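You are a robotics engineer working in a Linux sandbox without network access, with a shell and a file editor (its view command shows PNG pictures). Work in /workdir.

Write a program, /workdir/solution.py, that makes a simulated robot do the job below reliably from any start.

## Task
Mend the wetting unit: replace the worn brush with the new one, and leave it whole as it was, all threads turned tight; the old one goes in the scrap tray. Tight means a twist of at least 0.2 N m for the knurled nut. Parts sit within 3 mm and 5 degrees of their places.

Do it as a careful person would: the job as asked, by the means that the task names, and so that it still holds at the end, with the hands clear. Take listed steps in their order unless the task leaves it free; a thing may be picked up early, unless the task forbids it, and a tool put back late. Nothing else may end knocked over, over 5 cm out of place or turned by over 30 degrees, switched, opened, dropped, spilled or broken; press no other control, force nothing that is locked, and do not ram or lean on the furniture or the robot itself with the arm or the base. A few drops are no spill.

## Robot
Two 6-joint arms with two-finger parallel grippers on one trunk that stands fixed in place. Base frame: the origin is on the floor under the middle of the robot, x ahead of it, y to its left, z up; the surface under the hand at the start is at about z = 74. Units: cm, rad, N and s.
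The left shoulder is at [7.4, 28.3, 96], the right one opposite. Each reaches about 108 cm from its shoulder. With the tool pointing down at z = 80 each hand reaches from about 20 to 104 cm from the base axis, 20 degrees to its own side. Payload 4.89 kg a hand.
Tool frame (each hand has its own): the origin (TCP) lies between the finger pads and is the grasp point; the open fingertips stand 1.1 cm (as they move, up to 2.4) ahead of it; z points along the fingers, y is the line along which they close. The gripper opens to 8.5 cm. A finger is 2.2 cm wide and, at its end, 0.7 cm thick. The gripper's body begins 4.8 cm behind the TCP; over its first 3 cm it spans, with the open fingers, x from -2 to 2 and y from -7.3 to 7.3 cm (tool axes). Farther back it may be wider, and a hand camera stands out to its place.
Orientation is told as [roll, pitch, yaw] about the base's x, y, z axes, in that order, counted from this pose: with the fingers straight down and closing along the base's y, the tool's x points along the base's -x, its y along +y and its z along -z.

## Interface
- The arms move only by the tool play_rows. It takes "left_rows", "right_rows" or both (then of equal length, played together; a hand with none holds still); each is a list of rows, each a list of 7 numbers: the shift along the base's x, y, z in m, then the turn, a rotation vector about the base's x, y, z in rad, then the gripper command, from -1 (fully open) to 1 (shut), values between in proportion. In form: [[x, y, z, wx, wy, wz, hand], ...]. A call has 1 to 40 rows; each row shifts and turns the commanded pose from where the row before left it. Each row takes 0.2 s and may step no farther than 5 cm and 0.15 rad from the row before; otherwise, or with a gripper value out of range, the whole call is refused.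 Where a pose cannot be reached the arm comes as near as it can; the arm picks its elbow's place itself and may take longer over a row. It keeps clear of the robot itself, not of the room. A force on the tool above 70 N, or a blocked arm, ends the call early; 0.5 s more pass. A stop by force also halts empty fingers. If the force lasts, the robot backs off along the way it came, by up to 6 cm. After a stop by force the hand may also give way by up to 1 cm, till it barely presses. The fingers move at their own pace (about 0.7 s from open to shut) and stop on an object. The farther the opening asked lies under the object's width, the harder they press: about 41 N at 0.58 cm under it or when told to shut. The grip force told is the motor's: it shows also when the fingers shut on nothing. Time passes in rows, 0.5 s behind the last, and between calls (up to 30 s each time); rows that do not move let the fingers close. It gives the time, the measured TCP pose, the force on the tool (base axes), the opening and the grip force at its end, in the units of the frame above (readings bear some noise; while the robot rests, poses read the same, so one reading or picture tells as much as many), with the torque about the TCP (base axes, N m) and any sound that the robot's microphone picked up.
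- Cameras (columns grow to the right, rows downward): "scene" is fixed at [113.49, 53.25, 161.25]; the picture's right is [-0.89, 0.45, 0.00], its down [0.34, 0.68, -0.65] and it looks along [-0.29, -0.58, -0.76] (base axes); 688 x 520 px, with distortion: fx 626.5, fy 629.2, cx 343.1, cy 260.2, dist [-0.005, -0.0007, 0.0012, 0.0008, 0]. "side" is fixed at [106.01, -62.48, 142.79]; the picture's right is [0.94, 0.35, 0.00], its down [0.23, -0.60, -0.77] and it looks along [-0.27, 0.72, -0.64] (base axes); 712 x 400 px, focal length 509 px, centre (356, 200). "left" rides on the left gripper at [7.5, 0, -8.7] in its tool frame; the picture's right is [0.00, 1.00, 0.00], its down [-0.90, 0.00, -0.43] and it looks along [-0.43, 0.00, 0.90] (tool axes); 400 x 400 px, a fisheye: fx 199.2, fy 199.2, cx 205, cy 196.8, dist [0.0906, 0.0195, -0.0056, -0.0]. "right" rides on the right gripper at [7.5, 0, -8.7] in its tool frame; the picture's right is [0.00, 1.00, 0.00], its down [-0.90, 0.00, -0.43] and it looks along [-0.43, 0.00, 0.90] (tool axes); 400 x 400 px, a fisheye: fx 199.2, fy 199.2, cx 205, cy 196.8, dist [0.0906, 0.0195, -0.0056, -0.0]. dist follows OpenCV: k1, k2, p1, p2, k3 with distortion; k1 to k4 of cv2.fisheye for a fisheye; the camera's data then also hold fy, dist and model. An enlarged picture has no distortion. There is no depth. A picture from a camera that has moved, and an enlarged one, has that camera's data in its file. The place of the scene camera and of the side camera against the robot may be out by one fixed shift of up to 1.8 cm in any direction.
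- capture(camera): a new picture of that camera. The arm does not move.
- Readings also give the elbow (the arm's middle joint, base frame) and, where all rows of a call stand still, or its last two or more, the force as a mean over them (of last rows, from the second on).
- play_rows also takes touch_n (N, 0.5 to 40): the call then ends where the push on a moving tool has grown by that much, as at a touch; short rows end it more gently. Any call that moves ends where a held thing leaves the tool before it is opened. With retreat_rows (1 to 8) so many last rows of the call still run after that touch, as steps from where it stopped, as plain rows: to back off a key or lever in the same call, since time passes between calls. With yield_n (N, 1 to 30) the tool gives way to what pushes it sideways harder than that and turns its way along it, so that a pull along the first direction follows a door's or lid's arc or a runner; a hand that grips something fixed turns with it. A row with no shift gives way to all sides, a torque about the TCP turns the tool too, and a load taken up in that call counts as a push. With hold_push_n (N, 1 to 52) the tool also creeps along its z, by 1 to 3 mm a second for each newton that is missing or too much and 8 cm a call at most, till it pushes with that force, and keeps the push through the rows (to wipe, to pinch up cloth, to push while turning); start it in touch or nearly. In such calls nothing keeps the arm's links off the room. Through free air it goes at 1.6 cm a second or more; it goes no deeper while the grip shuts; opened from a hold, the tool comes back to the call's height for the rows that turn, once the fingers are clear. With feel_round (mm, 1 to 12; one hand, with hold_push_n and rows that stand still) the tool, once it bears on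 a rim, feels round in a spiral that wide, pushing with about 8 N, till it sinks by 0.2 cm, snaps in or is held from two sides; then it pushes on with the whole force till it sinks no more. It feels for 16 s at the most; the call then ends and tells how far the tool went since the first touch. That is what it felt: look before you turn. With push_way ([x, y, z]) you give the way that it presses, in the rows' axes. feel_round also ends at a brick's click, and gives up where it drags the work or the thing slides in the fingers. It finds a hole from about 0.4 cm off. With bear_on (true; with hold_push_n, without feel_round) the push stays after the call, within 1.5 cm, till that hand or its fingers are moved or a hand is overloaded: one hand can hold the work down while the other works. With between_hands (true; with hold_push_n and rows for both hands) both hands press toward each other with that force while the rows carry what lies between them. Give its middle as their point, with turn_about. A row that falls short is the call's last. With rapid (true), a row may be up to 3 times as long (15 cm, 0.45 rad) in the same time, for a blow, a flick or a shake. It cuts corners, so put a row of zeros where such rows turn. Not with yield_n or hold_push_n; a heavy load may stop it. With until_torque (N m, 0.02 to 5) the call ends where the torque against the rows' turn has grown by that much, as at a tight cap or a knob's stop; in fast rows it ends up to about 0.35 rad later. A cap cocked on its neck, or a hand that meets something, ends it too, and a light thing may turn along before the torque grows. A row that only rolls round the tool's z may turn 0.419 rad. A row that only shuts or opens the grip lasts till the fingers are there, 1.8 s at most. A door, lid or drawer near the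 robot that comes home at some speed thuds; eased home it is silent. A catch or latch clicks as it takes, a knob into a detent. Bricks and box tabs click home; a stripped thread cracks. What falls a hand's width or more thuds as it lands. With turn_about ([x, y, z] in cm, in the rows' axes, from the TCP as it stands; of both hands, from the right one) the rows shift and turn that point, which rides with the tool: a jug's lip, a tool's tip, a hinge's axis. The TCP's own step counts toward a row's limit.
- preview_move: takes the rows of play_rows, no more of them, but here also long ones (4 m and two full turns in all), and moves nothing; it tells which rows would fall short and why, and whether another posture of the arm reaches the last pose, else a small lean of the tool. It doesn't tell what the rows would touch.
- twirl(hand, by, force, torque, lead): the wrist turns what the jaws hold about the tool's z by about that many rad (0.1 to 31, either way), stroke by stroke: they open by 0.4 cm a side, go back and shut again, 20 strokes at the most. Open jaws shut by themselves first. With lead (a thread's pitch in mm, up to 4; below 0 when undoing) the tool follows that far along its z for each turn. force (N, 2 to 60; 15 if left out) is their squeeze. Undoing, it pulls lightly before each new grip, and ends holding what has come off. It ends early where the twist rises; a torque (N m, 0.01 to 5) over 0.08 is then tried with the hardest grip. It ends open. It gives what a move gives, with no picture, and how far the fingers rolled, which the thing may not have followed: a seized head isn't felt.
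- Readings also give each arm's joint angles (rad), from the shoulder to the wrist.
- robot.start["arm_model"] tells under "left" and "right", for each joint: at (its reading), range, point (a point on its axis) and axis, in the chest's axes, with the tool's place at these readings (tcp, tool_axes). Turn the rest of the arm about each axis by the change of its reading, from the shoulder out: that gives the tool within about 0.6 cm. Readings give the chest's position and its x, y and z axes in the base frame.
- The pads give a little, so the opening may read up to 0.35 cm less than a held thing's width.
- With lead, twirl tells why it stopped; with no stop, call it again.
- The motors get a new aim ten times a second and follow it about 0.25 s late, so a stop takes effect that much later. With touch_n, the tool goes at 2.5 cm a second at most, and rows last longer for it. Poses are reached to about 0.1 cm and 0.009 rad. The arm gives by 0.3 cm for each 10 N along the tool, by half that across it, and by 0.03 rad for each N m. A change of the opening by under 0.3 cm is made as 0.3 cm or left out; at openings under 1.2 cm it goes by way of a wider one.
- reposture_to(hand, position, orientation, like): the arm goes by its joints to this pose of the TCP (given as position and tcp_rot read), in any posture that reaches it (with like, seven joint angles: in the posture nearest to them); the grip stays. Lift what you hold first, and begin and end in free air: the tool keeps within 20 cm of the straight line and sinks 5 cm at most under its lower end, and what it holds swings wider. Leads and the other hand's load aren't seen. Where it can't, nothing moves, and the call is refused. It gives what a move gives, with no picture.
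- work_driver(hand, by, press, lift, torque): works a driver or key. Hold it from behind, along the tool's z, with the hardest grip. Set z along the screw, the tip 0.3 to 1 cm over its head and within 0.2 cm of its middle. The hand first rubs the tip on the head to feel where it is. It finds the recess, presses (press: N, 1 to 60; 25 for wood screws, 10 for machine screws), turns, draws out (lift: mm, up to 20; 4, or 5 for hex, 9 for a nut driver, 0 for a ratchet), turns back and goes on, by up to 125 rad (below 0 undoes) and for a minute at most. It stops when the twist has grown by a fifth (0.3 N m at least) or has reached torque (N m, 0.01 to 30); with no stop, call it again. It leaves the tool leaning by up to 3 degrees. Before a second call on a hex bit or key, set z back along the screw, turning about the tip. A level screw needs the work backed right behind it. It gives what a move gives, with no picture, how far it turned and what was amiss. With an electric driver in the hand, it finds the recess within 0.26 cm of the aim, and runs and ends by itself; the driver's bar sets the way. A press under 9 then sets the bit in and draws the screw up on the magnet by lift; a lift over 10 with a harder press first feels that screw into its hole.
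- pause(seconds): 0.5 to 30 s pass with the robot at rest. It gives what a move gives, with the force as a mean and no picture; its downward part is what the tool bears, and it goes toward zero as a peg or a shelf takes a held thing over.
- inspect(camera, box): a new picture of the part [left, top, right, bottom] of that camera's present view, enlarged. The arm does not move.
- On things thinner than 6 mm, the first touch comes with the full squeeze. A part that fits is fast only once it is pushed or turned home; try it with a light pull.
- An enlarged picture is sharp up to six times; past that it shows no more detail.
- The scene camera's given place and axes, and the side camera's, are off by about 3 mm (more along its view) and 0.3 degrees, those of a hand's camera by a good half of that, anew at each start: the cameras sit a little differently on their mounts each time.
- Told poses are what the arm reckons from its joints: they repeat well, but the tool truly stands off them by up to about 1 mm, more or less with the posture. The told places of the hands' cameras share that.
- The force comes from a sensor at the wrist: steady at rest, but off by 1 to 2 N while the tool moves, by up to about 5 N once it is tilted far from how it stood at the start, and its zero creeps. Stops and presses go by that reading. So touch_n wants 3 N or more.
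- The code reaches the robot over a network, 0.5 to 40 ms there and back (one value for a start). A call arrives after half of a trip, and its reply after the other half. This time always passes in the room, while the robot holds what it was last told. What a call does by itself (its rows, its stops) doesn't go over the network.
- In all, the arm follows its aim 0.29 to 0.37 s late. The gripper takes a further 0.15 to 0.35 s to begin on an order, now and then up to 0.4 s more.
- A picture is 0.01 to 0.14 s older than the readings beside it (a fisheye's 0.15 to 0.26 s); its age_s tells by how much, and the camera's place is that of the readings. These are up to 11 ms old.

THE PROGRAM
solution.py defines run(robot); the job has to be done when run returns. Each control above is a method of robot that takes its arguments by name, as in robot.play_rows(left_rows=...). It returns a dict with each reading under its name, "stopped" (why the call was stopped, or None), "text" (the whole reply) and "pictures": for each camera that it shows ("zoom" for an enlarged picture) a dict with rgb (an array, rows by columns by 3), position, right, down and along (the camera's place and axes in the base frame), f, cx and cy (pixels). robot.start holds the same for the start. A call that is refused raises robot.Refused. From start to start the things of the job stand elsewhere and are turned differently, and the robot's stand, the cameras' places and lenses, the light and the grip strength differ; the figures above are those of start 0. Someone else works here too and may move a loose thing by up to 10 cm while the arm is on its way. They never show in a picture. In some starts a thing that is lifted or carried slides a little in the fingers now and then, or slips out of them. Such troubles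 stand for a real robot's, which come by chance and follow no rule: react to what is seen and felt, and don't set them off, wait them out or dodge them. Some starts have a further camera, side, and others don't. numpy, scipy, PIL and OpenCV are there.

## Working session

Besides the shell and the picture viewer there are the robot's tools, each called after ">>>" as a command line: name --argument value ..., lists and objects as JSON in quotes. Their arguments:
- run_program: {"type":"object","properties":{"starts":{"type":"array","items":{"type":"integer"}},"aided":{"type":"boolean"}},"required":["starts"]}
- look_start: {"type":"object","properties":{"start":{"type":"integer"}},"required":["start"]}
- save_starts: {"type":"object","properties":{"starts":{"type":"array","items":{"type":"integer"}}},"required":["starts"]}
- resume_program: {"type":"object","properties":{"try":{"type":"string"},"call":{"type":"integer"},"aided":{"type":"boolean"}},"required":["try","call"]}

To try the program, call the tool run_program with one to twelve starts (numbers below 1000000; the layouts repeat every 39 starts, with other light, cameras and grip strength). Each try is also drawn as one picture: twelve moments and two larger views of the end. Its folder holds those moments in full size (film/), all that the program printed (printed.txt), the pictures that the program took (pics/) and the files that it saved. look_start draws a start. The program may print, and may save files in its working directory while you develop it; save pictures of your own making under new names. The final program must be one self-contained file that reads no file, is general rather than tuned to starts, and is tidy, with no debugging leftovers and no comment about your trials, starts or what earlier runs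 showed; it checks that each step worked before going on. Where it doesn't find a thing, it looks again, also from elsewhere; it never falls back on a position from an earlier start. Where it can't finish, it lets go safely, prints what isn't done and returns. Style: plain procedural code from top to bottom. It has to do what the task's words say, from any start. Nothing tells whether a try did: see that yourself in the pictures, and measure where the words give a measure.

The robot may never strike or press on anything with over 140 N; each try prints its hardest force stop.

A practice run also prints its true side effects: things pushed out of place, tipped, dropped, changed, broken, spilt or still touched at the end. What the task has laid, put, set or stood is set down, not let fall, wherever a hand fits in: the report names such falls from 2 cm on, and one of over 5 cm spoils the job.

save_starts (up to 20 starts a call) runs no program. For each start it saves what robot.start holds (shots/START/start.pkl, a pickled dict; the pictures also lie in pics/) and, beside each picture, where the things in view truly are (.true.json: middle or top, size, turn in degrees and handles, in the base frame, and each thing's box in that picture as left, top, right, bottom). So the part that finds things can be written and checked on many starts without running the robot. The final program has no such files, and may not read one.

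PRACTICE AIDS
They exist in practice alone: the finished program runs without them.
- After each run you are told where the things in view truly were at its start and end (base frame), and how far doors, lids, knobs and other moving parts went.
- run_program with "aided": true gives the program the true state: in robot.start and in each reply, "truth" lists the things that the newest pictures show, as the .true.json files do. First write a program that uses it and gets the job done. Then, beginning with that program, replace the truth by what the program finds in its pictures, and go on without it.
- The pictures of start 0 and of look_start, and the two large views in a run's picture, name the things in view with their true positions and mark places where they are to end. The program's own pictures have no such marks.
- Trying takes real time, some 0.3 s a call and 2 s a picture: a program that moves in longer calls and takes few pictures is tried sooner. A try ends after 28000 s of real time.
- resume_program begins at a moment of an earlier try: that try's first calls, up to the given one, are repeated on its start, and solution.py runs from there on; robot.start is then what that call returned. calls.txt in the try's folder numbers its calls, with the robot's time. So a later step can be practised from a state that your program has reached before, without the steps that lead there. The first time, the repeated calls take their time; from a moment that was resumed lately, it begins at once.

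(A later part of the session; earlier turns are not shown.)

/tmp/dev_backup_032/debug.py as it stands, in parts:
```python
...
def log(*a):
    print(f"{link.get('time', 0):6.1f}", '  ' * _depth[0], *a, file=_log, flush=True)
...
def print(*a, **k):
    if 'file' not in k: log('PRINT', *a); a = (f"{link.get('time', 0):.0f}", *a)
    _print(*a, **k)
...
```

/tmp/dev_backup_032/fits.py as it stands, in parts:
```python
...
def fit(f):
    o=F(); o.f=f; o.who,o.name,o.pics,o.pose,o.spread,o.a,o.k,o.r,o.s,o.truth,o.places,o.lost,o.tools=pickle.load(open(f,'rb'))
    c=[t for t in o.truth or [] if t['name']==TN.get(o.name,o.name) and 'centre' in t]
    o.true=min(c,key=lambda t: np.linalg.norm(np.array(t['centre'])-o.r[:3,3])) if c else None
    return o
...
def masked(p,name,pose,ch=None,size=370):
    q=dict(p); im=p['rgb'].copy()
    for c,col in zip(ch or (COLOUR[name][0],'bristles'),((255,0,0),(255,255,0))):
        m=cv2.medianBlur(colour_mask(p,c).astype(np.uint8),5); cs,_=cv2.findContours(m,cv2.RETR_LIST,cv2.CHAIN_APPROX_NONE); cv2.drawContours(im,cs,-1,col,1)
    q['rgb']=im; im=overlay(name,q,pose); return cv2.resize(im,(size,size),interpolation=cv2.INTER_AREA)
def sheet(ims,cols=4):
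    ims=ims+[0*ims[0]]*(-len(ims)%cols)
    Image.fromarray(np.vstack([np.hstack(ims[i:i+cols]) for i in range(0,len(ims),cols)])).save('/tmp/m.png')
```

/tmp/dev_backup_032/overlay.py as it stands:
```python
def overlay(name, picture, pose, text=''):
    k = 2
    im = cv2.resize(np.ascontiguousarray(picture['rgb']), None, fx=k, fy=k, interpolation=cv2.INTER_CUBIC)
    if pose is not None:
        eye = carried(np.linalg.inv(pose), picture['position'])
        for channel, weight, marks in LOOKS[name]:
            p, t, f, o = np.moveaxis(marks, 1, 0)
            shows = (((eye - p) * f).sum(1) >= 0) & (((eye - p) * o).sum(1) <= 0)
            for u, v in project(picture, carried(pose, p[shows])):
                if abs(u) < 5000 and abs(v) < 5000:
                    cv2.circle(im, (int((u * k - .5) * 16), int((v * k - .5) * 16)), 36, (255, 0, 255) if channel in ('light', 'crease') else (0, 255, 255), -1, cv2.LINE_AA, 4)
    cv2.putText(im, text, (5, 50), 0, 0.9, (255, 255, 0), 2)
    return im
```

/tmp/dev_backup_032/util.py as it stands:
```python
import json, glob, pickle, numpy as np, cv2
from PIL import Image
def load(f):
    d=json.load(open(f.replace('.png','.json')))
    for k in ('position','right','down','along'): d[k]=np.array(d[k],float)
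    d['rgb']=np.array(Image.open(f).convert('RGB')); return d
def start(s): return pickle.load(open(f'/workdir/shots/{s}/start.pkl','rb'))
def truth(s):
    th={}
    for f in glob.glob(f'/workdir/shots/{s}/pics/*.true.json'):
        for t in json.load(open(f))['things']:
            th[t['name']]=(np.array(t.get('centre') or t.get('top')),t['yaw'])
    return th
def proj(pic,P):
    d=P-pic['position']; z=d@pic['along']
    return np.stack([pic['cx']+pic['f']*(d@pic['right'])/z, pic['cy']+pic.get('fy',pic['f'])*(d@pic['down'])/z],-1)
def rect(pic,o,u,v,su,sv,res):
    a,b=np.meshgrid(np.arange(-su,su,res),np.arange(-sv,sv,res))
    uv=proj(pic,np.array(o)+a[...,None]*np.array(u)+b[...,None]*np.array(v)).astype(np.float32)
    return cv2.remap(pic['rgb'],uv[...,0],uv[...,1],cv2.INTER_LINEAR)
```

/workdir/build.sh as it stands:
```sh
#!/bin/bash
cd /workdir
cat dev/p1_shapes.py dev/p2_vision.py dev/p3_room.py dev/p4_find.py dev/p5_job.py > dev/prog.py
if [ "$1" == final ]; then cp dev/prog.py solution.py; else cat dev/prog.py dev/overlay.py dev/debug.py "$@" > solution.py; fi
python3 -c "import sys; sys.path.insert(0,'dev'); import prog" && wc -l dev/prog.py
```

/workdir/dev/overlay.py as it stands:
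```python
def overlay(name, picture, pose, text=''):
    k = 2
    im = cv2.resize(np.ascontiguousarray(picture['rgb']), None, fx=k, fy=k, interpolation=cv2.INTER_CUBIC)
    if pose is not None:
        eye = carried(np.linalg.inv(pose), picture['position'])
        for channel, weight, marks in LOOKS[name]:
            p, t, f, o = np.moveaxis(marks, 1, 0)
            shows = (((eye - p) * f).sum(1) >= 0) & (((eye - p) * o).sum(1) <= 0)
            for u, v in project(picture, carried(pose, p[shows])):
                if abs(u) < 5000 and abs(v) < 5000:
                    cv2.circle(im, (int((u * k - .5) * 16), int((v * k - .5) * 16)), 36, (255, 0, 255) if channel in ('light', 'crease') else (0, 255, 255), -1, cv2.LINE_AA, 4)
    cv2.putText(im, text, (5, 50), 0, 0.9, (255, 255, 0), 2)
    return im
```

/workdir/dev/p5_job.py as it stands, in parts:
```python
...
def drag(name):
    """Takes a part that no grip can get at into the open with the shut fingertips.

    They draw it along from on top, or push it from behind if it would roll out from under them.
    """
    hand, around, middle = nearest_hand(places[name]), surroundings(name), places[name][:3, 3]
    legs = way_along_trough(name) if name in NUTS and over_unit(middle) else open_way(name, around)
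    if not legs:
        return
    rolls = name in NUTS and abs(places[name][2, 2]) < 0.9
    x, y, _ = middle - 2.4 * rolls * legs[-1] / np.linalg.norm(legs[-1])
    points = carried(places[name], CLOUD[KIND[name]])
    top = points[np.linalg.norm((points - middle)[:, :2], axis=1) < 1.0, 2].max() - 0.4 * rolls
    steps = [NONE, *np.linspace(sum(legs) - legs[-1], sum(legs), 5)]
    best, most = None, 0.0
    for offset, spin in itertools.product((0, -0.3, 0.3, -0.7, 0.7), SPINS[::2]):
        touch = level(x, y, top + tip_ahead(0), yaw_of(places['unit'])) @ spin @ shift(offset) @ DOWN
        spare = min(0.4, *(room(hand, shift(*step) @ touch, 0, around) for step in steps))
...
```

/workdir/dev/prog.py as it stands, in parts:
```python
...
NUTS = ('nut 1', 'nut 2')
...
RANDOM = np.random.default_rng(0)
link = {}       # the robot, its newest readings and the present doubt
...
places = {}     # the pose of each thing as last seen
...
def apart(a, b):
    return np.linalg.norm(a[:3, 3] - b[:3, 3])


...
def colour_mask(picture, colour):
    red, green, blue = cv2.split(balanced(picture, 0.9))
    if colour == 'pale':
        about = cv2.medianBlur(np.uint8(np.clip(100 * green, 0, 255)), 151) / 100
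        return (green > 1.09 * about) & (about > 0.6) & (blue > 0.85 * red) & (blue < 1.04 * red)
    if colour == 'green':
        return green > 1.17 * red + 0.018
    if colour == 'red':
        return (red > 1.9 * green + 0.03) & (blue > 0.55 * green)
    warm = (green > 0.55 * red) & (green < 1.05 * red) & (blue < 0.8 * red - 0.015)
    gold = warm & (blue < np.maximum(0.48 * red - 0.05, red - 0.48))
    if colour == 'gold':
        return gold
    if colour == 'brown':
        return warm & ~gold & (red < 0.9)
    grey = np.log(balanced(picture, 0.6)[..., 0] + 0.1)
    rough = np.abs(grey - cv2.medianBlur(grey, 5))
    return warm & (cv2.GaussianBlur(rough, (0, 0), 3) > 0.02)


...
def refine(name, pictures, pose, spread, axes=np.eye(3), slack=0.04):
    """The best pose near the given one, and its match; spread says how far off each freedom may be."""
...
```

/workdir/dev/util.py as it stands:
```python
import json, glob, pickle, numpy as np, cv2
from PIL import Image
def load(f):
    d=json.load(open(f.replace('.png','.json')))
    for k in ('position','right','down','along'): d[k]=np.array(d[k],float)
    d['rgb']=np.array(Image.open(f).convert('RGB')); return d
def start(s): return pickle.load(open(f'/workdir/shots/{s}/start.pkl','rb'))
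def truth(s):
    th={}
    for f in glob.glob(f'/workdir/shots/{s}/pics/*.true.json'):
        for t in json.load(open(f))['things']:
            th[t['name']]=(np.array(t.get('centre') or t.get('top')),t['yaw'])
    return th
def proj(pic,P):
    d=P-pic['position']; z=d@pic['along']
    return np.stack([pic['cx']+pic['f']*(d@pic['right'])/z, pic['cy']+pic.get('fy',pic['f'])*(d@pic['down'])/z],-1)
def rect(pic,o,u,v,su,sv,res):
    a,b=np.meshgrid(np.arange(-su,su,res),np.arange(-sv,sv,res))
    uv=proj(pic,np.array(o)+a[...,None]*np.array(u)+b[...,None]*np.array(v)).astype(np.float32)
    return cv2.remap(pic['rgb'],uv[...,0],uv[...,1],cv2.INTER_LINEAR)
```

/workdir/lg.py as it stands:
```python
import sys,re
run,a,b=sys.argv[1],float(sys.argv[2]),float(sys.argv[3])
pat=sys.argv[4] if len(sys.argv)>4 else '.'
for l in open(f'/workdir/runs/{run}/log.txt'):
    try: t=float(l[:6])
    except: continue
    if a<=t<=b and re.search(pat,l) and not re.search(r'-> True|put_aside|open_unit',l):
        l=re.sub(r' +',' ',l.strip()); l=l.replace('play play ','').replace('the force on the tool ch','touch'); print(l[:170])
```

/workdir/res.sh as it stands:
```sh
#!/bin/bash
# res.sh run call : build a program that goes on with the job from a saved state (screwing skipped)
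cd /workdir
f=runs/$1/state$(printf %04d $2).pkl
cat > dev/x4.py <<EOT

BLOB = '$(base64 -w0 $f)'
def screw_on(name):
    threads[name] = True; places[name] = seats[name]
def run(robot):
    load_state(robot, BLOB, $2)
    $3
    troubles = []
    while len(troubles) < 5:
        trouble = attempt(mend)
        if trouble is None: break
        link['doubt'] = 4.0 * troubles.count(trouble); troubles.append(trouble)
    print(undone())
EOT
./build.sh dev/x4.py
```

```bash
cd /workdir && python lg.py 034_start201 600 915 'play|PRINT' | cut -c1-150 | head -30;  python lg.py 034_start201 1429 1490 'play|PRINT' | cut -c1-150 | head -30
```

```text
601.2 PRINT at <-5.50 2.76 1.80 y163.9 t88.1> drag
637.4 play feel right <75.52 -17.64 78.97 y-150.0 t0.1> F [-0.9, -2.4, 0.8] M [-0.11, 0.03, -0.01] w 0.0 touch
659.0 PRINT at <-5.60 2.82 1.87 y162.5 t90.4> drag
690.2 play feel right <75.23 -17.09 79.07 y-0.4 t0.6> F [-1.3, -2.9, 1.0] M [-0.09, -0.02, 0.0] w 0.0 touch
707.8 PRINT at <-5.72 2.94 1.90 y161.8 t89.4> drag
739.0 play feel right <75.56 -17.61 79.03 y89.7 t0.7> F [-1.9, -3.2, 1.7] M [-0.07, -0.03, 0.04] w 0.0 touch
758.0 PRINT at <-5.53 2.92 1.85 y159.6 t89.1> drag
792.1 play feel right <75.54 -17.11 79.04 y0.0 t0.7> F [-1.2, -2.9, 1.4] M [-0.1, -0.05, 0.01] w 0.0 touch
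809.9 PRINT at <-5.78 3.09 1.86 y159.3 t89.1> drag
841.6 play feel right <75.46 -17.09 79.03 y-0.5 t0.6> F [-0.5, -2.3, 0.7] M [-0.07, 0.04, -0.01] w 0.0 touch
859.4 PRINT at <-6.15 3.29 1.89 y157.9 t88.7> drag
910.6 PRINT at <-1.23 3.40 1.85 y160.5 t89.4> grip 35
1429.3 PRINT at <5.10 2.84 1.84 y-88.9 t89.6> drag
1467.0 play feel right <75.05 -3.58 79.16 y-30.0 t0.9> F [-1.8, 0.9, 0.1] M [0.05, -0.01, 0.02] w 0.0 touch
1485.9 PRINT at <4.67 2.84 1.89 y-67.4 t114.4> grip 38
```

```bash
cd /workdir && cat > /tmp/e.py <<'EOF'
import sys; sys.path.insert(0,'/workdir'); from ed import *
rep("rolls = name in NUTS and abs(places[name][2, 2]) < 0.9","rolls = name in NUTS and abs(places[name][2, 2]) < 0.9 and RANDOM.uniform(0, min(link['doubt'], 8)) < 4")
rep("They draw it along from on top, or push it from behind if it would roll out from under them.","They draw it along from on top. A nut that may roll out from under them is first pushed from behind.")
EOF
python /tmp/e.py && sed -i 's/len(troubles) < 5/len(troubles) < 10/' res.sh && ./res.sh 031_start201 147
```

```text
1572 dev/prog.py
```

>>> resume_program --try "031_start201" --call 147 --aided true

```text
start 201: the program ran to its end; ended at 730 s after 129 calls; force stops 0; side effects: none; picture: runs/035_start201/film.png
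truly, at the start (base frame, cm): new brush middle [74.1, -26.8, 76.3], turned 100.0 degrees; clamp plate middle [79.0, -10.0, 77.5], turned 90.0 degrees; knurled nut middle [79.0, -15.8, 78.9], turned 90.0 degrees; knurled nut middle [79.0, -4.2, 78.9], turned 90.0 degrees; worn brush middle [79.0, -10.0, 77.5], turned 90.0 degrees; scrap tray top [77.7, 8.0, 74.4], turned 90.0 degrees; leaflet middle [56.0, 0.2, 87.3], turned 96.0 degrees; scrap tray middle [77.7, 8.0, 75.5], turned 90.0 degrees
truly, at the end (base frame, cm): new brush middle [79.0, -10.0, 77.5], turned 90.0 degrees; clamp plate middle [79.0, -10.0, 77.5], turned 90.0 degrees; knurled nut middle [79.0, -15.8, 79.5], turned -90.0 degrees; knurled nut middle [79.0, -4.2, 79.5], turned -135.0 degrees; worn brush middle [77.7, 8.0, 76.7], turned 89.0 degrees; scrap tray top [77.7, 8.0, 74.4], turned 90.0 degrees; scrap tray middle [77.7, 8.0, 75.5], turned 90.0 degrees; leaflet middle [56.0, 0.2, 87.3], turned 96.0 degrees
435 Trouble: no hand can carry the nut 2 from where it lies
730 []
```

```bash
cd /workdir && ./build.sh final && awk 'length>120' solution.py; python -m pyflakes solution.py 2>&1 | head; grep -n -i -E "open\(|truth|pickle|debug|trial|practice|imwrite" solution.py
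```

```text
1572 dev/prog.py
python3.13: No module named pyflakes
```

>>> run_program --starts '[20,21,22,23,24,25,26,27,28]'

```text
start 20: the program ran to its end; ended at 737 s after 313 calls; force stops 0; side effects: none; picture: runs/036_start20/film.png
truly, at the start (base frame, cm): new brush middle [69.2, -25.3, 76.3], turned 79.0 degrees; clamp plate middle [74.0, -10.0, 77.5], turned 90.0 degrees; knurled nut middle [74.0, -15.8, 78.9], turned 90.0 degrees; knurled nut middle [74.0, -4.2, 78.9], turned 90.0 degrees; worn brush middle [74.0, -10.0, 77.5], turned 90.0 degrees; scrap tray top [77.8, 13.2, 74.4], turned 117.0 degrees; leaflet middle [45.4, -8.9, 87.3], turned 105.0 degrees; scrap tray middle [77.8, 13.2, 75.5], turned 117.0 degrees
truly, at the end (base frame, cm): new brush middle [73.9, -10.1, 77.5], turned 90.0 degrees; clamp plate middle [74.0, -10.0, 77.5], turned 91.0 degrees; knurled nut middle [74.0, -15.8, 78.9], turned -120.0 degrees; knurled nut middle [74.0, -4.2, 78.9], turned -119.0 degrees; worn brush middle [77.9, 13.3, 76.7], turned 87.0 degrees; scrap tray top [77.8, 13.2, 74.4], turned 117.0 degrees
The nut 1 is tight at 0.40 N m.
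The nut 2 is tight at 0.39 N m.
The wetting unit is mended.

start 21: the program ran to its end; ended at 680 s after 284 calls; force stops 0; side effects: none; picture: runs/036_start21/film.png
truly, at the start (base frame, cm): new brush middle [90.3, -12.6, 76.3], turned 30.0 degrees; clamp plate middle [79.0, -15.0, 77.5], turned 90.0 degrees; knurled nut middle [79.0, -20.8, 78.9], turned 90.0 degrees; knurled nut middle [79.0, -9.2, 78.9], turned 90.0 degrees; worn brush middle [79.0, -15.0, 77.5], turned 90.0 degrees; scrap tray top [83.8, 3.3, 74.4], turned 97.0 degrees; scrap tray middle [83.8, 3.3, 75.5], turned 97.0 degrees; leaflet middle [56.7, -11.7, 87.3], turned 94.0 degrees
truly, at the end (base frame, cm): new brush middle [79.0, -15.0, 77.5], turned 90.0 degrees; clamp plate middle [79.0, -14.9, 77.5], turned 90.0 degrees; knurled nut middle [79.0, -20.8, 78.9], turned -114.0 degrees; knurled nut middle [79.0, -9.2, 78.9], turned -114.0 degrees; worn brush middle [83.9, 3.4, 76.7], turned 96.0 degrees; scrap tray top [83.8, 3.3, 74.4], turned 97.0 degrees; leaflet middle [56.7, -11.7, 87.3], turned 94.0 degrees
The nut 1 is tight at 0.36 N m.
The nut 2 is tight at 0.39 N m.
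The wetting unit is mended.

start 22: the program ran to its end; ended at 683 s after 294 calls; force stops 0; side effects: none; picture: runs/036_start22/film.png
truly, at the start (base frame, cm): new brush middle [69.9, -4.6, 76.3], turned 75.0 degrees; clamp plate middle [79.0, -10.0, 77.5], turned 90.0 degrees; knurled nut middle [79.0, -15.8, 78.9], turned 90.0 degrees; knurled nut middle [79.0, -4.2, 78.9], turned 90.0 degrees; worn brush middle [79.0, -10.0, 77.5], turned 90.0 degrees; scrap tray top [86.0, 9.7, 74.4], turned 89.0 degrees; leaflet middle [49.5, -0.4, 87.3], turned 82.0 degrees
truly, at the end (base frame, cm): new brush middle [79.0, -10.1, 77.5], turned 91.0 degrees; clamp plate middle [79.0, -10.0, 77.5], turned 90.0 degrees; knurled nut middle [79.0, -15.8, 78.9], turned -120.0 degrees; knurled nut middle [79.0, -4.2, 78.9], turned -120.0 degrees; worn brush middle [86.0, 9.4, 76.7], turned 89.0 degrees; scrap tray top [86.0, 9.7, 74.4], turned 89.0 degrees
Trouble: the tray is not where it seemed to be
The nut 1 is tight at 0.34 N m.
The nut 2 is tight at 0.39 N m.
The wetting unit is mended.

start 23: the program ran to its end; ended at 815 s after 337 calls; force stops 0; side effects: none; picture: runs/036_start23/film.png
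truly, at the start (base frame, cm): new brush middle [80.6, -39.7, 76.3], turned 179.0 degrees; clamp plate middle [79.0, -10.0, 77.5], turned 90.0 degrees; knurled nut middle [79.0, -15.8, 78.9], turned 90.0 degrees; knurled nut middle [79.0, -4.2, 78.9], turned 90.0 degrees; worn brush middle [79.0, -10.0, 77.5], turned 90.0 degrees; scrap tray top [84.3, 19.1, 74.4], turned 130.0 degrees; leaflet middle [46.1, -19.3, 87.3], turned 90.0 degrees; scrap tray middle [84.3, 19.1, 75.5], turned 130.0 degrees
truly, at the end (base frame, cm): new brush middle [79.0, -10.1, 77.5], turned 91.0 degrees; clamp plate middle [79.0, -10.0, 77.5], turned 90.0 degrees; knurled nut middle [79.0, -15.8, 78.9], turned -113.0 degrees; knurled nut middle [79.0, -4.2, 78.9], turned -114.0 degrees; worn brush middle [84.5, 19.3, 76.7], turned 85.0 degrees; scrap tray top [84.3, 19.1, 74.4], turned 130.0 degrees; leaflet middle [46.1, -19.3, 87.3], turned 90.0 degrees
Trouble: the new brush slipped from the fingers
Trouble: the hand met something on its way to the plate
Trouble: the plate slipped from the fingers
The nut 1 is tight at 0.38 N m.
The nut 2 is tight at 0.38 N m.
The wetting unit is mended.

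start 24: the program ran to its end; ended at 701 s after 287 calls; force stops 0; side effects: none; picture: runs/036_start24/film.png
truly, at the start (base frame, cm): new brush middle [74.9, -14.1, 76.3], turned 18.0 degrees; clamp plate middle [74.0, 0.0, 77.5], turned 90.0 degrees; knurled nut middle [74.0, -5.8, 78.9], turned 90.0 degrees; knurled nut middle [74.0, 5.8, 78.9], turned 90.0 degrees; worn brush middle [74.0, 0.0, 77.5], turned 90.0 degrees; scrap tray top [64.7, 26.7, 74.4], turned 127.0 degrees; scrap tray middle [64.7, 26.7, 75.5], turned 127.0 degrees; leaflet middle [50.6, -6.8, 87.3], turned 95.0 degrees
truly, at the end (base frame, cm): new brush middle [73.9, 0.0, 77.5], turned 90.0 degrees; clamp plate middle [74.0, 0.0, 77.5], turned 90.0 degrees; knurled nut middle [74.0, -5.8, 78.9], turned -119.0 degrees; knurled nut middle [74.0, 5.8, 78.9], turned -118.0 degrees; worn brush middle [64.7, 26.5, 76.7], turned 97.0 degrees; scrap tray top [64.7, 26.7, 74.4], turned 127.0 degrees; scrap tray middle [64.7, 26.7, 75.5], turned 127.0 degrees
Trouble: the tray is not where it seemed to be
The nut 1 is tight at 0.38 N m.
The nut 2 is tight at 0.40 N m.
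The wetting unit is mended.

start 25: the simulator could not run this start; take another

start 26: the program ran to its end; ended at 720 s after 296 calls; force stops 0; side effects: none; picture: runs/036_start26/film.png
truly, at the start (base frame, cm): new brush middle [79.9, -22.1, 76.3], turned -144.0 degrees; clamp plate middle [74.0, -5.0, 77.5], turned 90.0 degrees; knurled nut middle [74.0, -10.8, 78.9], turned 90.0 degrees; knurled nut middle [74.0, 0.8, 78.9], turned 90.0 degrees; worn brush middle [74.0, -5.0, 77.5], turned 90.0 degrees; scrap tray top [65.4, 16.3, 74.4], turned 86.0 degrees; scrap tray middle [65.4, 16.3, 75.5], turned 86.0 degrees; leaflet middle [39.8, -2.8, 87.3], turned 81.0 degrees
truly, at the end (base frame, cm): new brush middle [73.9, -5.1, 77.5], turned -90.0 degrees; clamp plate middle [74.0, -5.0, 77.5], turned 91.0 degrees; knurled nut middle [74.0, -10.8, 78.9], turned -136.0 degrees; knurled nut middle [74.0, 0.8, 78.9], turned -116.0 degrees; worn brush middle [65.5, 16.3, 76.7], turned 86.0 degrees; scrap tray top [65.4, 16.3, 74.4], turned 86.0 degrees
The nut 1 is tight at 0.35 N m.
The nut 2 is tight at 0.37 N m.
The wetting unit is mended.

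start 27: the program ran to its end; ended at 914 s after 372 calls; force stops 0; side effects: none; picture: runs/036_start27/film.png
truly, at the start (base frame, cm): new brush middle [96.0, -25.0, 76.3], turned -103.0 degrees; clamp plate middle [84.0, -10.0, 77.5], turned 90.0 degrees; knurled nut middle [84.0, -15.8, 78.9], turned 90.0 degrees; knurled nut middle [84.0, -4.2, 78.9], turned 90.0 degrees; worn brush middle [84.0, -10.0, 77.5], turned 90.0 degrees; scrap tray top [98.8, 4.0, 74.4], turned 65.0 degrees; leaflet middle [54.9, -0.1, 87.3], turned 72.0 degrees
truly, at the end (base frame, cm): new brush middle [84.0, -10.0, 77.5], turned -89.0 degrees; clamp plate middle [84.0, -9.9, 77.5], turned 90.0 degrees; knurled nut middle [84.0, -15.8, 78.9], turned -120.0 degrees; knurled nut middle [84.0, -4.2, 78.9], turned -116.0 degrees; worn brush middle [98.7, 4.4, 76.7], turned 155.0 degrees; scrap tray top [98.8, 4.0, 74.4], turned 65.0 degrees
Trouble: the worn brush is not where it should be
Trouble: the worn brush is not where it should be
Trouble: the worn brush is not where it should be
Trouble: the worn brush is not where it should be
Trouble: the worn brush does not go all the way down
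Trouble: the new brush is not where it should be
The nut 1 is tight at 0.38 N m.
The nut 2 is tight at 0.42 N m.
The wetting unit is mended.

start 28: the program ran to its end; ended at 770 s after 314 calls; force stops 0; side effects: none; picture: runs/036_start28/film.png
truly, at the start (base frame, cm): new brush middle [79.1, -26.9, 76.3], turned -20.0 degrees; clamp plate middle [74.0, 5.0, 77.5], turned 90.0 degrees; knurled nut middle [74.0, -0.8, 78.9], turned 90.0 degrees; knurled nut middle [74.0, 10.8, 78.9], turned 90.0 degrees; worn brush middle [74.0, 5.0, 77.5], turned 90.0 degrees; scrap tray top [77.8, 30.9, 74.4], turned 112.0 degrees; leaflet middle [47.6, 9.5, 87.3], turned 90.0 degrees; scrap tray middle [77.8, 30.9, 75.5], turned 112.0 degrees
truly, at the end (base frame, cm): new brush middle [74.0, 4.9, 77.5], turned -89.0 degrees; clamp plate middle [74.0, 5.0, 77.5], turned 90.0 degrees; knurled nut middle [74.0, -0.8, 78.9], turned -115.0 degrees; knurled nut middle [74.0, 10.8, 78.9], turned -116.0 degrees; worn brush middle [77.8, 31.3, 76.7], turned 97.0 degrees; scrap tray top [77.8, 30.9, 74.4], turned 112.0 degrees; leaflet middle [47.6, 9.5, 87.3], turned 90.0 degrees; scrap tray middle [77.8, 30.9, 75.5], turned 112.0 degrees
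The nut 1 is tight at 0.36 N m.
The nut 2 is tight at 0.38 N m.
The wetting unit is mended.
```

View /workdir/runs/036_start27/film.png

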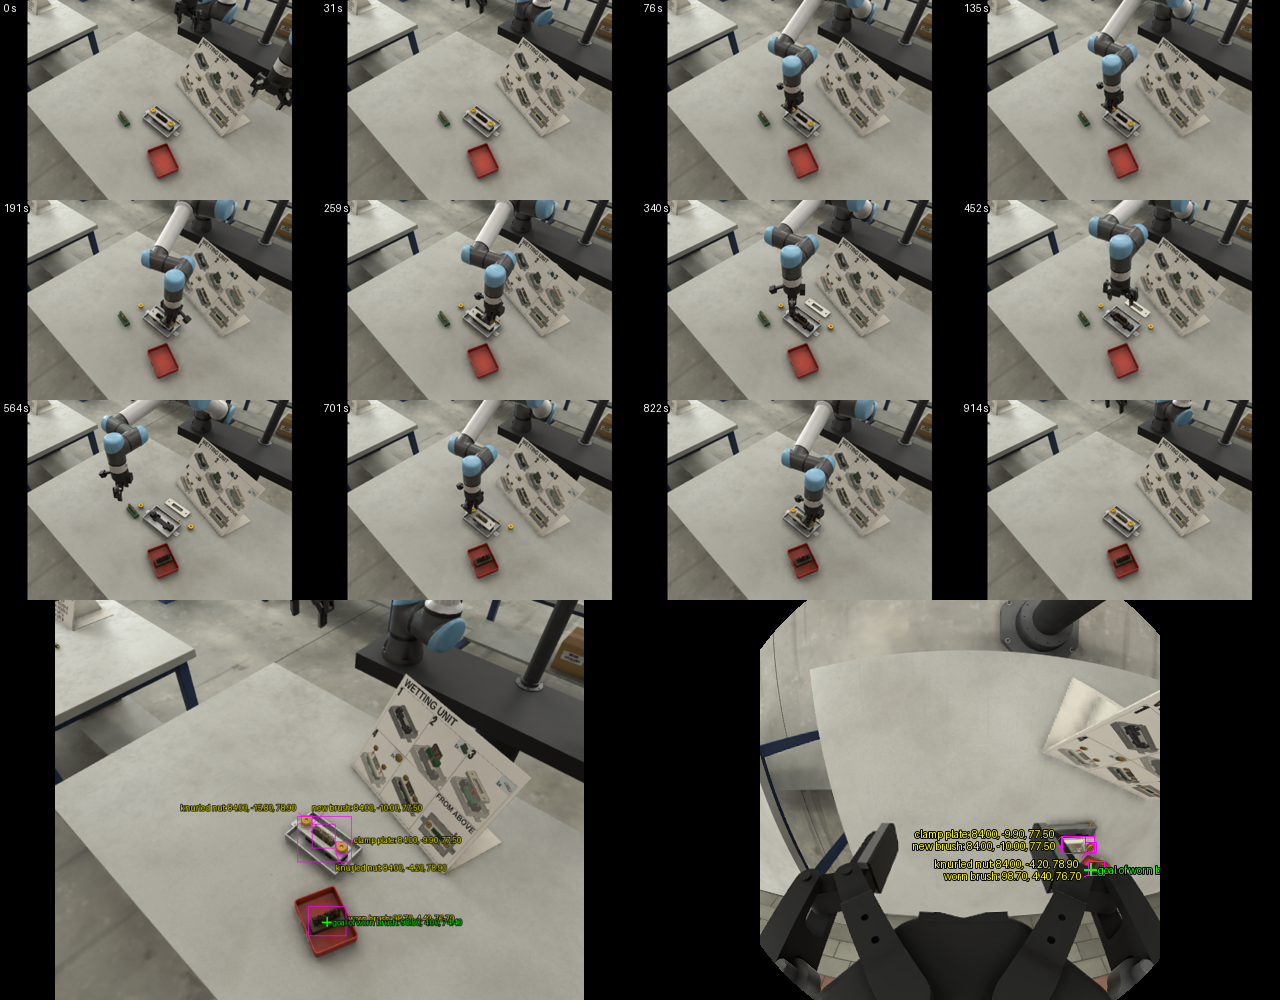

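```bash
cd /workdir && ls runs/036_start27/pics/*.png | sed 's/.*\///' | tr '\n' ' '; cat mont.py
```

```text
000_left.png 000_right.png 000_scene.png 000_side.png 006_scene.png 007_side.png 008_right.png 009_zoom.png 010_zoom.png 011_left.png 012_zoom.png 013_zoom.png 014_scene.png 015_side.png 016_right.png 017_left.png 020_zoom.png 022_zoom.png 023_zoom.png 026_zoom.png 027_zoom.png 029_zoom.png 030_zoom.png 031_scene.png 032_side.png 033_right.png 034_left.png 035_zoom.png 036_zoom.png 039_zoom.png 082_scene.png 089_zoom.png 092_zoom.png 132_scene.png 138_zoom.png 139_scene.png 141_zoom.png 152_zoom.png 153_scene.png 157_zoom.png 161_right.png 163_zoom.png 166_zoom.png 168_zoom.png 169_scene.png 172_zoom.png 177_right.png 179_zoom.png 181_zoom.png 184_zoom.png 185_scene.png 188_zoom.png 193_right.png 195_zoom.png 197_zoom.png 199_zoom.png 200_scene.png 203_zoom.png 208_right.png 210_zoom.png 212_zoom.png 214_zoom.png 215_scene.png 218_zoom.png 225_zoom.png 229_zoom.png 230_scene.png 232_zoom.png 238_left.png 240_zoom.png 242_zoom.png 244_zoom.png 245_scene.png 248_zoom.png 251_right.png 253_zoom.png 255_zoom.png 257_zoom.png 258_scene.png 260_zoom.png 266_zoom.png 273_zoom.png 276_zoom.png 282_zoom.png 287_zoom.png 289_zoom.png 296_zoom.png 301_zoom.png 350_zoom.png 352_zoom.png 359_zoom.png 364_zoom.png 409_zoom.png 412_zoom.png 413_zoom.png import sys
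from PIL import Image, ImageDraw
import os
out, cols, w = sys.argv[1], int(sys.argv[2]), int(sys.argv[3]); fs = sys.argv[4:]
ims=[Image.open(f).convert('RGB') for f in fs]
ims=[im.resize((w,int(im.height*w/im.width)),Image.LANCZOS) for im in ims]
h=max(im.height for im in ims)
W=Image.new('RGB',(cols*w,h*((len(ims)+cols-1)//cols)))
for i,im in enumerate(ims):
    ImageDraw.Draw(im).text((3,3),'/'.join(fs[i].split('/')[-3:]).replace('pics/',''),fill=(255,0,255))
    W.paste(im,((i%cols)*w,(i//cols)*h))
W.save(out)
```

```bash
cd /workdir && P=runs/036_start27/pics; python mont.py /tmp/m.png 4 380 $P/157_zoom.png $P/172_zoom.png $P/203_zoom.png $P/218_zoom.png $P/163_zoom.png $P/166_zoom.png $P/225_zoom.png $P/229_zoom.png; cat dev/off.py | head -40; ./build.sh
```

```text
import sys; sys.path.insert(0,'/workdir/dev')
import numpy as np, json, glob, cv2
from util import *
import prog as P
from prog import *
def things(s):
    th={}
    for f in glob.glob(f'/workdir/shots/{s}/pics/*.true.json'):
        for t in json.load(open(f))['things']: th[t['name']]={'centre':t.get('top'),**t}
    return th
def setup(s):
    for st in (link, cameras, hands, places, seats, fitters, threads, lost): st.clear()
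    S=start(s); link.update(S, doubt=0.0)
    for hand in SIDE:
        base = link['chest position'] + np.array(link['arm_model'][hand]['point'][0]) @ link['chest axes']
        hands[hand] = {'base': base, 'aim': home(hand), 'opening': WIDE, 'load': None}
    th=things(s)
    c=th['clamp plate']; assemble_at(level(*c['centre'][:2],74,np.radians(c['yaw'])))
    c=th['new brush']; places['new brush']=level(*c['centre'][:2],74.9,np.radians(c['yaw']))
    c=th['scrap tray']; places['tray']=level(*c['centre'][:2],75.5,np.radians(c['yaw']))
    if 'leaflet' in th and th['leaflet']['centre'][2]>80:
        c=th['leaflet']; places['leaflet']=level(*c['centre'][:2],74,np.radians(c['yaw']))
    hand=nearest_hand(places['unit'])
    fitters.update({name: nearest_hand(seat) if name in NUTS else hand for name, seat in seats.items()})
def fmt(x):
    return f'<{x[0,3]:.2f} {x[1,3]:.2f} {x[2,3]:.2f} y{np.degrees(yaw_of(x)):.1f} t{np.degrees(tilt_of(x)):.1f}>'
1572 dev/prog.py
```

View /tmp/m.png

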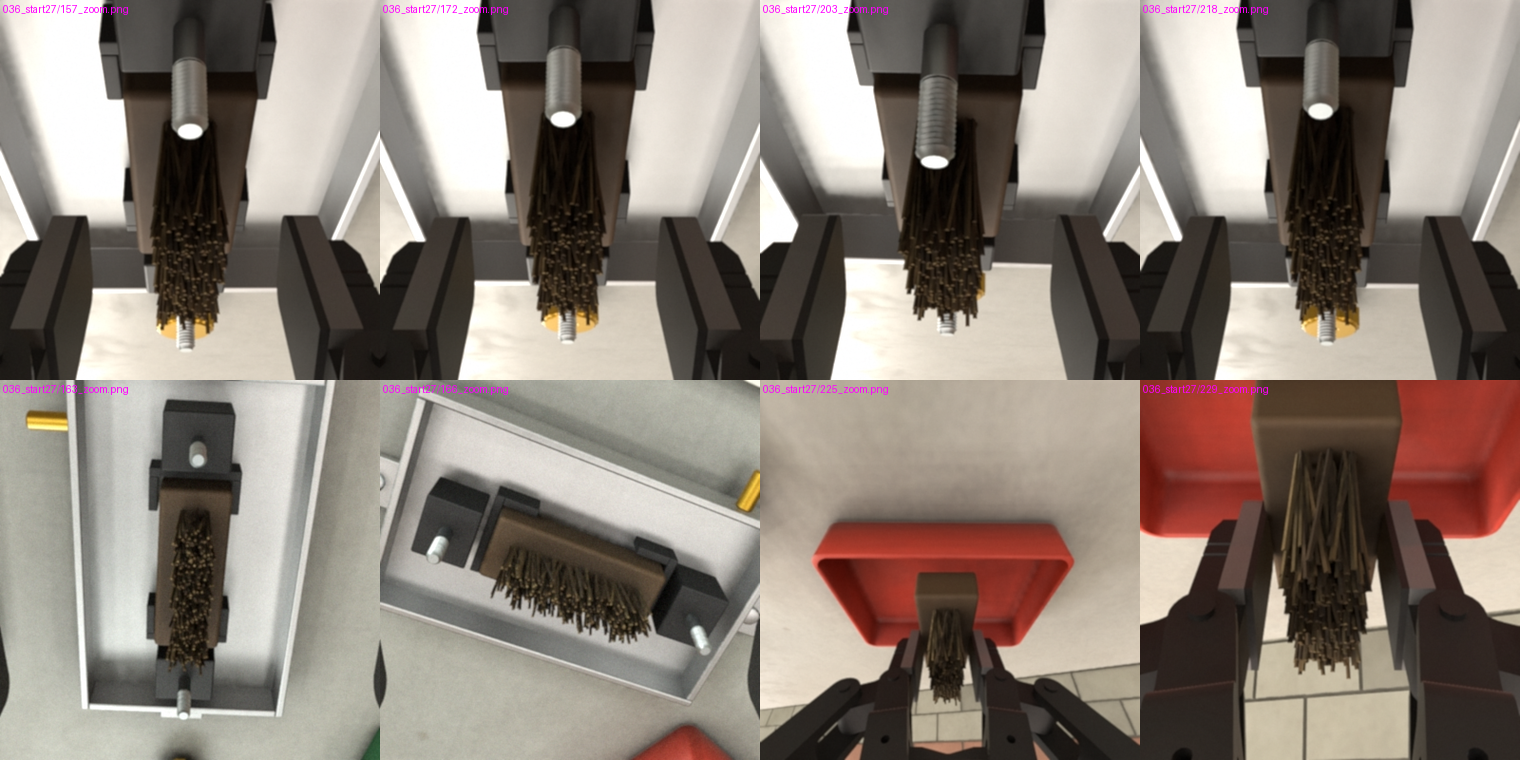

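>>> run_program --starts '[27]' --aided true

```text
start 27: the program ran to its end; ended at 782 s after 318 calls; force stops 0; side effects: none; picture: runs/037_start27/film.png
truly, at the start (base frame, cm): new brush middle [96.0, -25.0, 76.3], turned -103.0 degrees; clamp plate middle [84.0, -10.0, 77.5], turned 90.0 degrees; knurled nut middle [84.0, -15.8, 78.9], turned 90.0 degrees; knurled nut middle [84.0, -4.2, 78.9], turned 90.0 degrees; worn brush middle [84.0, -10.0, 77.5], turned 90.0 degrees; scrap tray top [98.8, 4.0, 74.4], turned 65.0 degrees; leaflet middle [54.9, -0.1, 87.3], turned 72.0 degrees
truly, at the end (base frame, cm): new brush middle [83.9, -10.0, 77.5], turned -90.0 degrees; clamp plate middle [84.0, -10.0, 77.5], turned 90.0 degrees; knurled nut middle [84.0, -15.8, 78.9], turned -113.0 degrees; knurled nut middle [84.0, -4.2, 78.9], turned -102.0 degrees; worn brush middle [98.5, 4.3, 76.7], turned 155.0 degrees; scrap tray top [98.8, 4.0, 74.4], turned 65.0 degrees
309 Trouble: the worn brush is not where it should be
351 Trouble: the worn brush is not where it should be
634 The nut 1 is tight at 0.42 N m.
768 The nut 2 is tight at 0.36 N m.
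782 The wetting unit is mended.
```

```bash
cd /workdir && python lg.py 037_start27 0 900 'fit#.*worn|white' | cut -c1-190; cat > /tmp/v.py <<'EOF'
import sys; sys.path.insert(0,'/workdir/dev')
from fits import *
ims=[]
for f in sorted(glob.glob('/workdir/runs/037_start27/fit*.pkl')):
    o=fit(f)
    if o.name=='worn brush' and o.who=='locate' and len(ims)<3: ims.append(masked(o.pics[0],o.name,o.r,size=500))
sheet(ims,3)
EOF
python /tmp/v.py
```

```text
7.5 scene white [152. 158. 151.] at [126.95 28.36 163.52]
7.5 side white [145. 144. 134.] at [107.93 -77.33 136.07]
7.5 right white [162. 162. 149.] at [ 7.43 0.06 -8.76]
7.5 left white [224. 212. 194.] at [ 7.35 -0.12 -8.63]
309.1 fit#22 locate worn brush 0.40 <84.16 -11.11 76.10 y93.8 t0.0> d [ 0.16 -1.06 0. ] TRUE [84.0, -10.1, 77.5] y90.0 t0
331.0 fit#26 level worn brush 0.39 <83.66 -9.68 74.90 y89.9 t0.0> d [-0.46 0.54 -1.2 ] TRUE [84.0, -10.1, 77.5] y90.0 t0
331.0 fit#32 tumbled worn brush 0.67 <84.05 -10.12 76.35 y-91.1 t0.6> d [-0.07 0.09 0.24] TRUE [84.0, -10.1, 77.5] y90.0 t0
350.8 fit#33 locate worn brush 0.44 <84.12 -10.78 76.35 y92.6 t0.6> d [ 0.07 -0.66 0. ] TRUE [84.0, -10.1, 77.5] y90.0 t0
372.7 fit#37 level worn brush 0.40 <83.70 -9.72 74.90 y-90.1 t0.0> d [-0.41 0.55 -1.44] TRUE [84.0, -10.1, 77.5] y90.0 t0
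372.7 fit#43 tumbled worn brush 0.68 <84.03 -10.13 76.31 y89.2 t2.6> d [-0.08 0.13 -0.04] TRUE [84.0, -10.1, 77.5] y90.0 t0
391.9 fit#44 locate worn brush 0.47 <84.08 -10.66 76.31 y92.4 t2.6> d [ 0.05 -0.52 0. ] TRUE [84.0, -10.1, 77.5] y90.0 t0
427.8 fit#49 level worn brush 0.50 <98.52 4.21 74.90 y-25.4 t0.0> d [-0.82 0.36 -0.4 ] TRUE [98.5, 4.3, 76.7] y155.0 t0
427.8 fit#55 tumbled worn brush 0.54 <98.44 4.26 76.00 y-26.5 t15.3> d [-0.91 0.41 0.7 ] TRUE [98.5, 4.3, 76.7] y155.0 t0
776.3 fit#83 locate worn brush 0.60 <99.47 3.77 74.90 y154.6 t0.0> d [ 0.95 -0.43 0. ] TRUE [98.5, 4.3, 76.7] y155.0 t0
```

View /tmp/m.png

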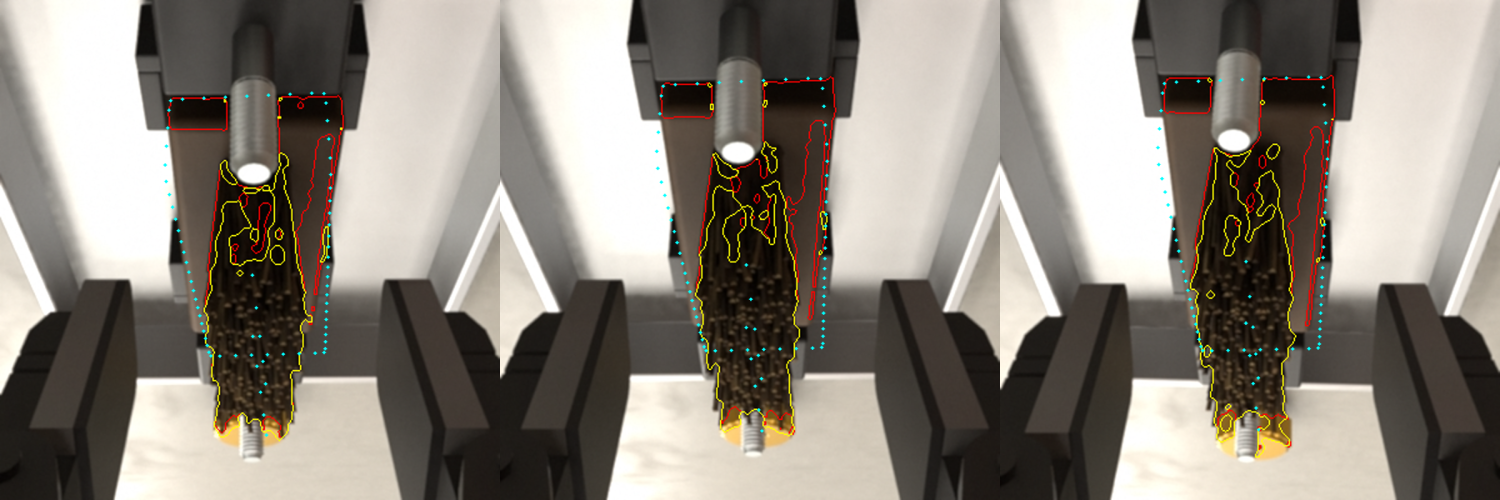

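```bash
cd /workdir && cat > /tmp/v.py <<'EOF'
import sys; sys.path.insert(0,'/workdir/dev')
from fits import *
import inspect,re
src=inspect.getsource(P.colour_mask)
fs=[]
for lg in sorted(glob.glob('/workdir/runs/0[23]*/log.txt')):
    for m in re.finditer(r'fit#(\d+) (locate|tumbled) worn brush',open(lg).read()): fs.append(lg[:-7]+'fit%03d.pkl'%int(m[1]))
print(len(fs)); R=[]; T=(0.8,0.83,0.86,0.89)
for f in fs:
    try: o=fit(f)
    except Exception as e: continue
    row=[]
    for t in T:
        exec(src.replace('0.8 * red - 0.015',f'{t} * red - 0.015'),P.__dict__)
        pics=[dict(p) for p in o.pics]
        if o.who=='locate': r,s=P.refine(o.name,pics,o.pose,o.spread,**o.k)
        else: r,s=P.refine(o.name,pics,o.r,[.1,.1,.1,.03,.03,.03])
        row+=[s,apart(r,o.pose if o.who=='locate' else o.r)]
    seat=apart(o.pose,o.places['unit'])<3
    R.append(('seat' if seat and o.who=='locate' else o.who,f[14:],row))
for k in ('seat','locate','tumbled'):
    A=np.array([r[2] for r in R if r[0]==k]); print(k,len(A))
    for i,t in enumerate(T): print(' ',t,'score',np.percentile(A[:,2*i],[0,5,20,50]).round(2),'off',np.percentile(A[:,2*i+1],[50,90,100]).round(2))
for r in R:
    if min(r[2][::2])<.46: print(r[0],r[1],np.round(r[2],2))
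EOF
timeout 570 python /tmp/v.py | head -70
```

```text
225
seat 65
  0.8 score [0.4  0.5  0.71 0.75] off [0.11 0.3  1.07]
  0.83 score [0.45 0.53 0.73 0.76] off [0.09 0.22 1.08]
  0.86 score [0.46 0.58 0.73 0.75] off [0.08 0.2  1.07]
  0.89 score [0.52 0.64 0.72 0.75] off [0.08 0.19 1.07]
locate 117
  0.8 score [0.16 0.43 0.61 0.72] off [0.11 0.29 1.48]
  0.83 score [0.15 0.44 0.61 0.72] off [0.11 0.29 1.42]
  0.86 score [0.15 0.44 0.62 0.72] off [0.11 0.29 1.37]
  0.89 score [0.15 0.42 0.62 0.72] off [0.11 0.29 1.48]
tumbled 43
  0.8 score [0.12 0.49 0.53 0.62] off [0.   0.29 0.35]
  0.83 score [0.12 0.51 0.54 0.65] off [0.03 0.31 0.45]
  0.86 score [0.12 0.51 0.55 0.66] off [0.06 0.31 0.4 ]
  0.89 score [0.12 0.51 0.55 0.66] off [0.08 0.31 0.36]
locate 024_start118/fit083.pkl [0.16 1.48 0.15 1.42 0.15 1.37 0.15 1.48]
locate 024_start136/fit057.pkl [0.52 0.89 0.49 0.87 0.47 0.71 0.44 0.71]
tumbled 027_start157/fit068.pkl [0.12 0.   0.12 0.45 0.12 0.1  0.12 0.1 ]
locate 027_start171/fit204.pkl [0.31 0.07 0.3  0.07 0.3  0.07 0.3  0.07]
locate 027_start171/fit216.pkl [0.31 0.03 0.3  0.03 0.3  0.03 0.3  0.03]
locate 027_start171/fit228.pkl [0.29 0.06 0.29 0.06 0.28 0.06 0.28 0.06]
locate 027_start171/fit240.pkl [0.31 0.02 0.28 0.23 0.3  0.02 0.3  0.02]
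locate 027_start171/fit252.pkl [0.32 0.13 0.31 0.13 0.31 0.13 0.31 0.13]
seat 037_start27/fit022.pkl [0.4  1.07 0.45 1.08 0.46 1.07 0.52 1.07]
seat 037_start27/fit033.pkl [0.44 0.67 0.46 0.67 0.47 0.62 0.53 0.69]
```

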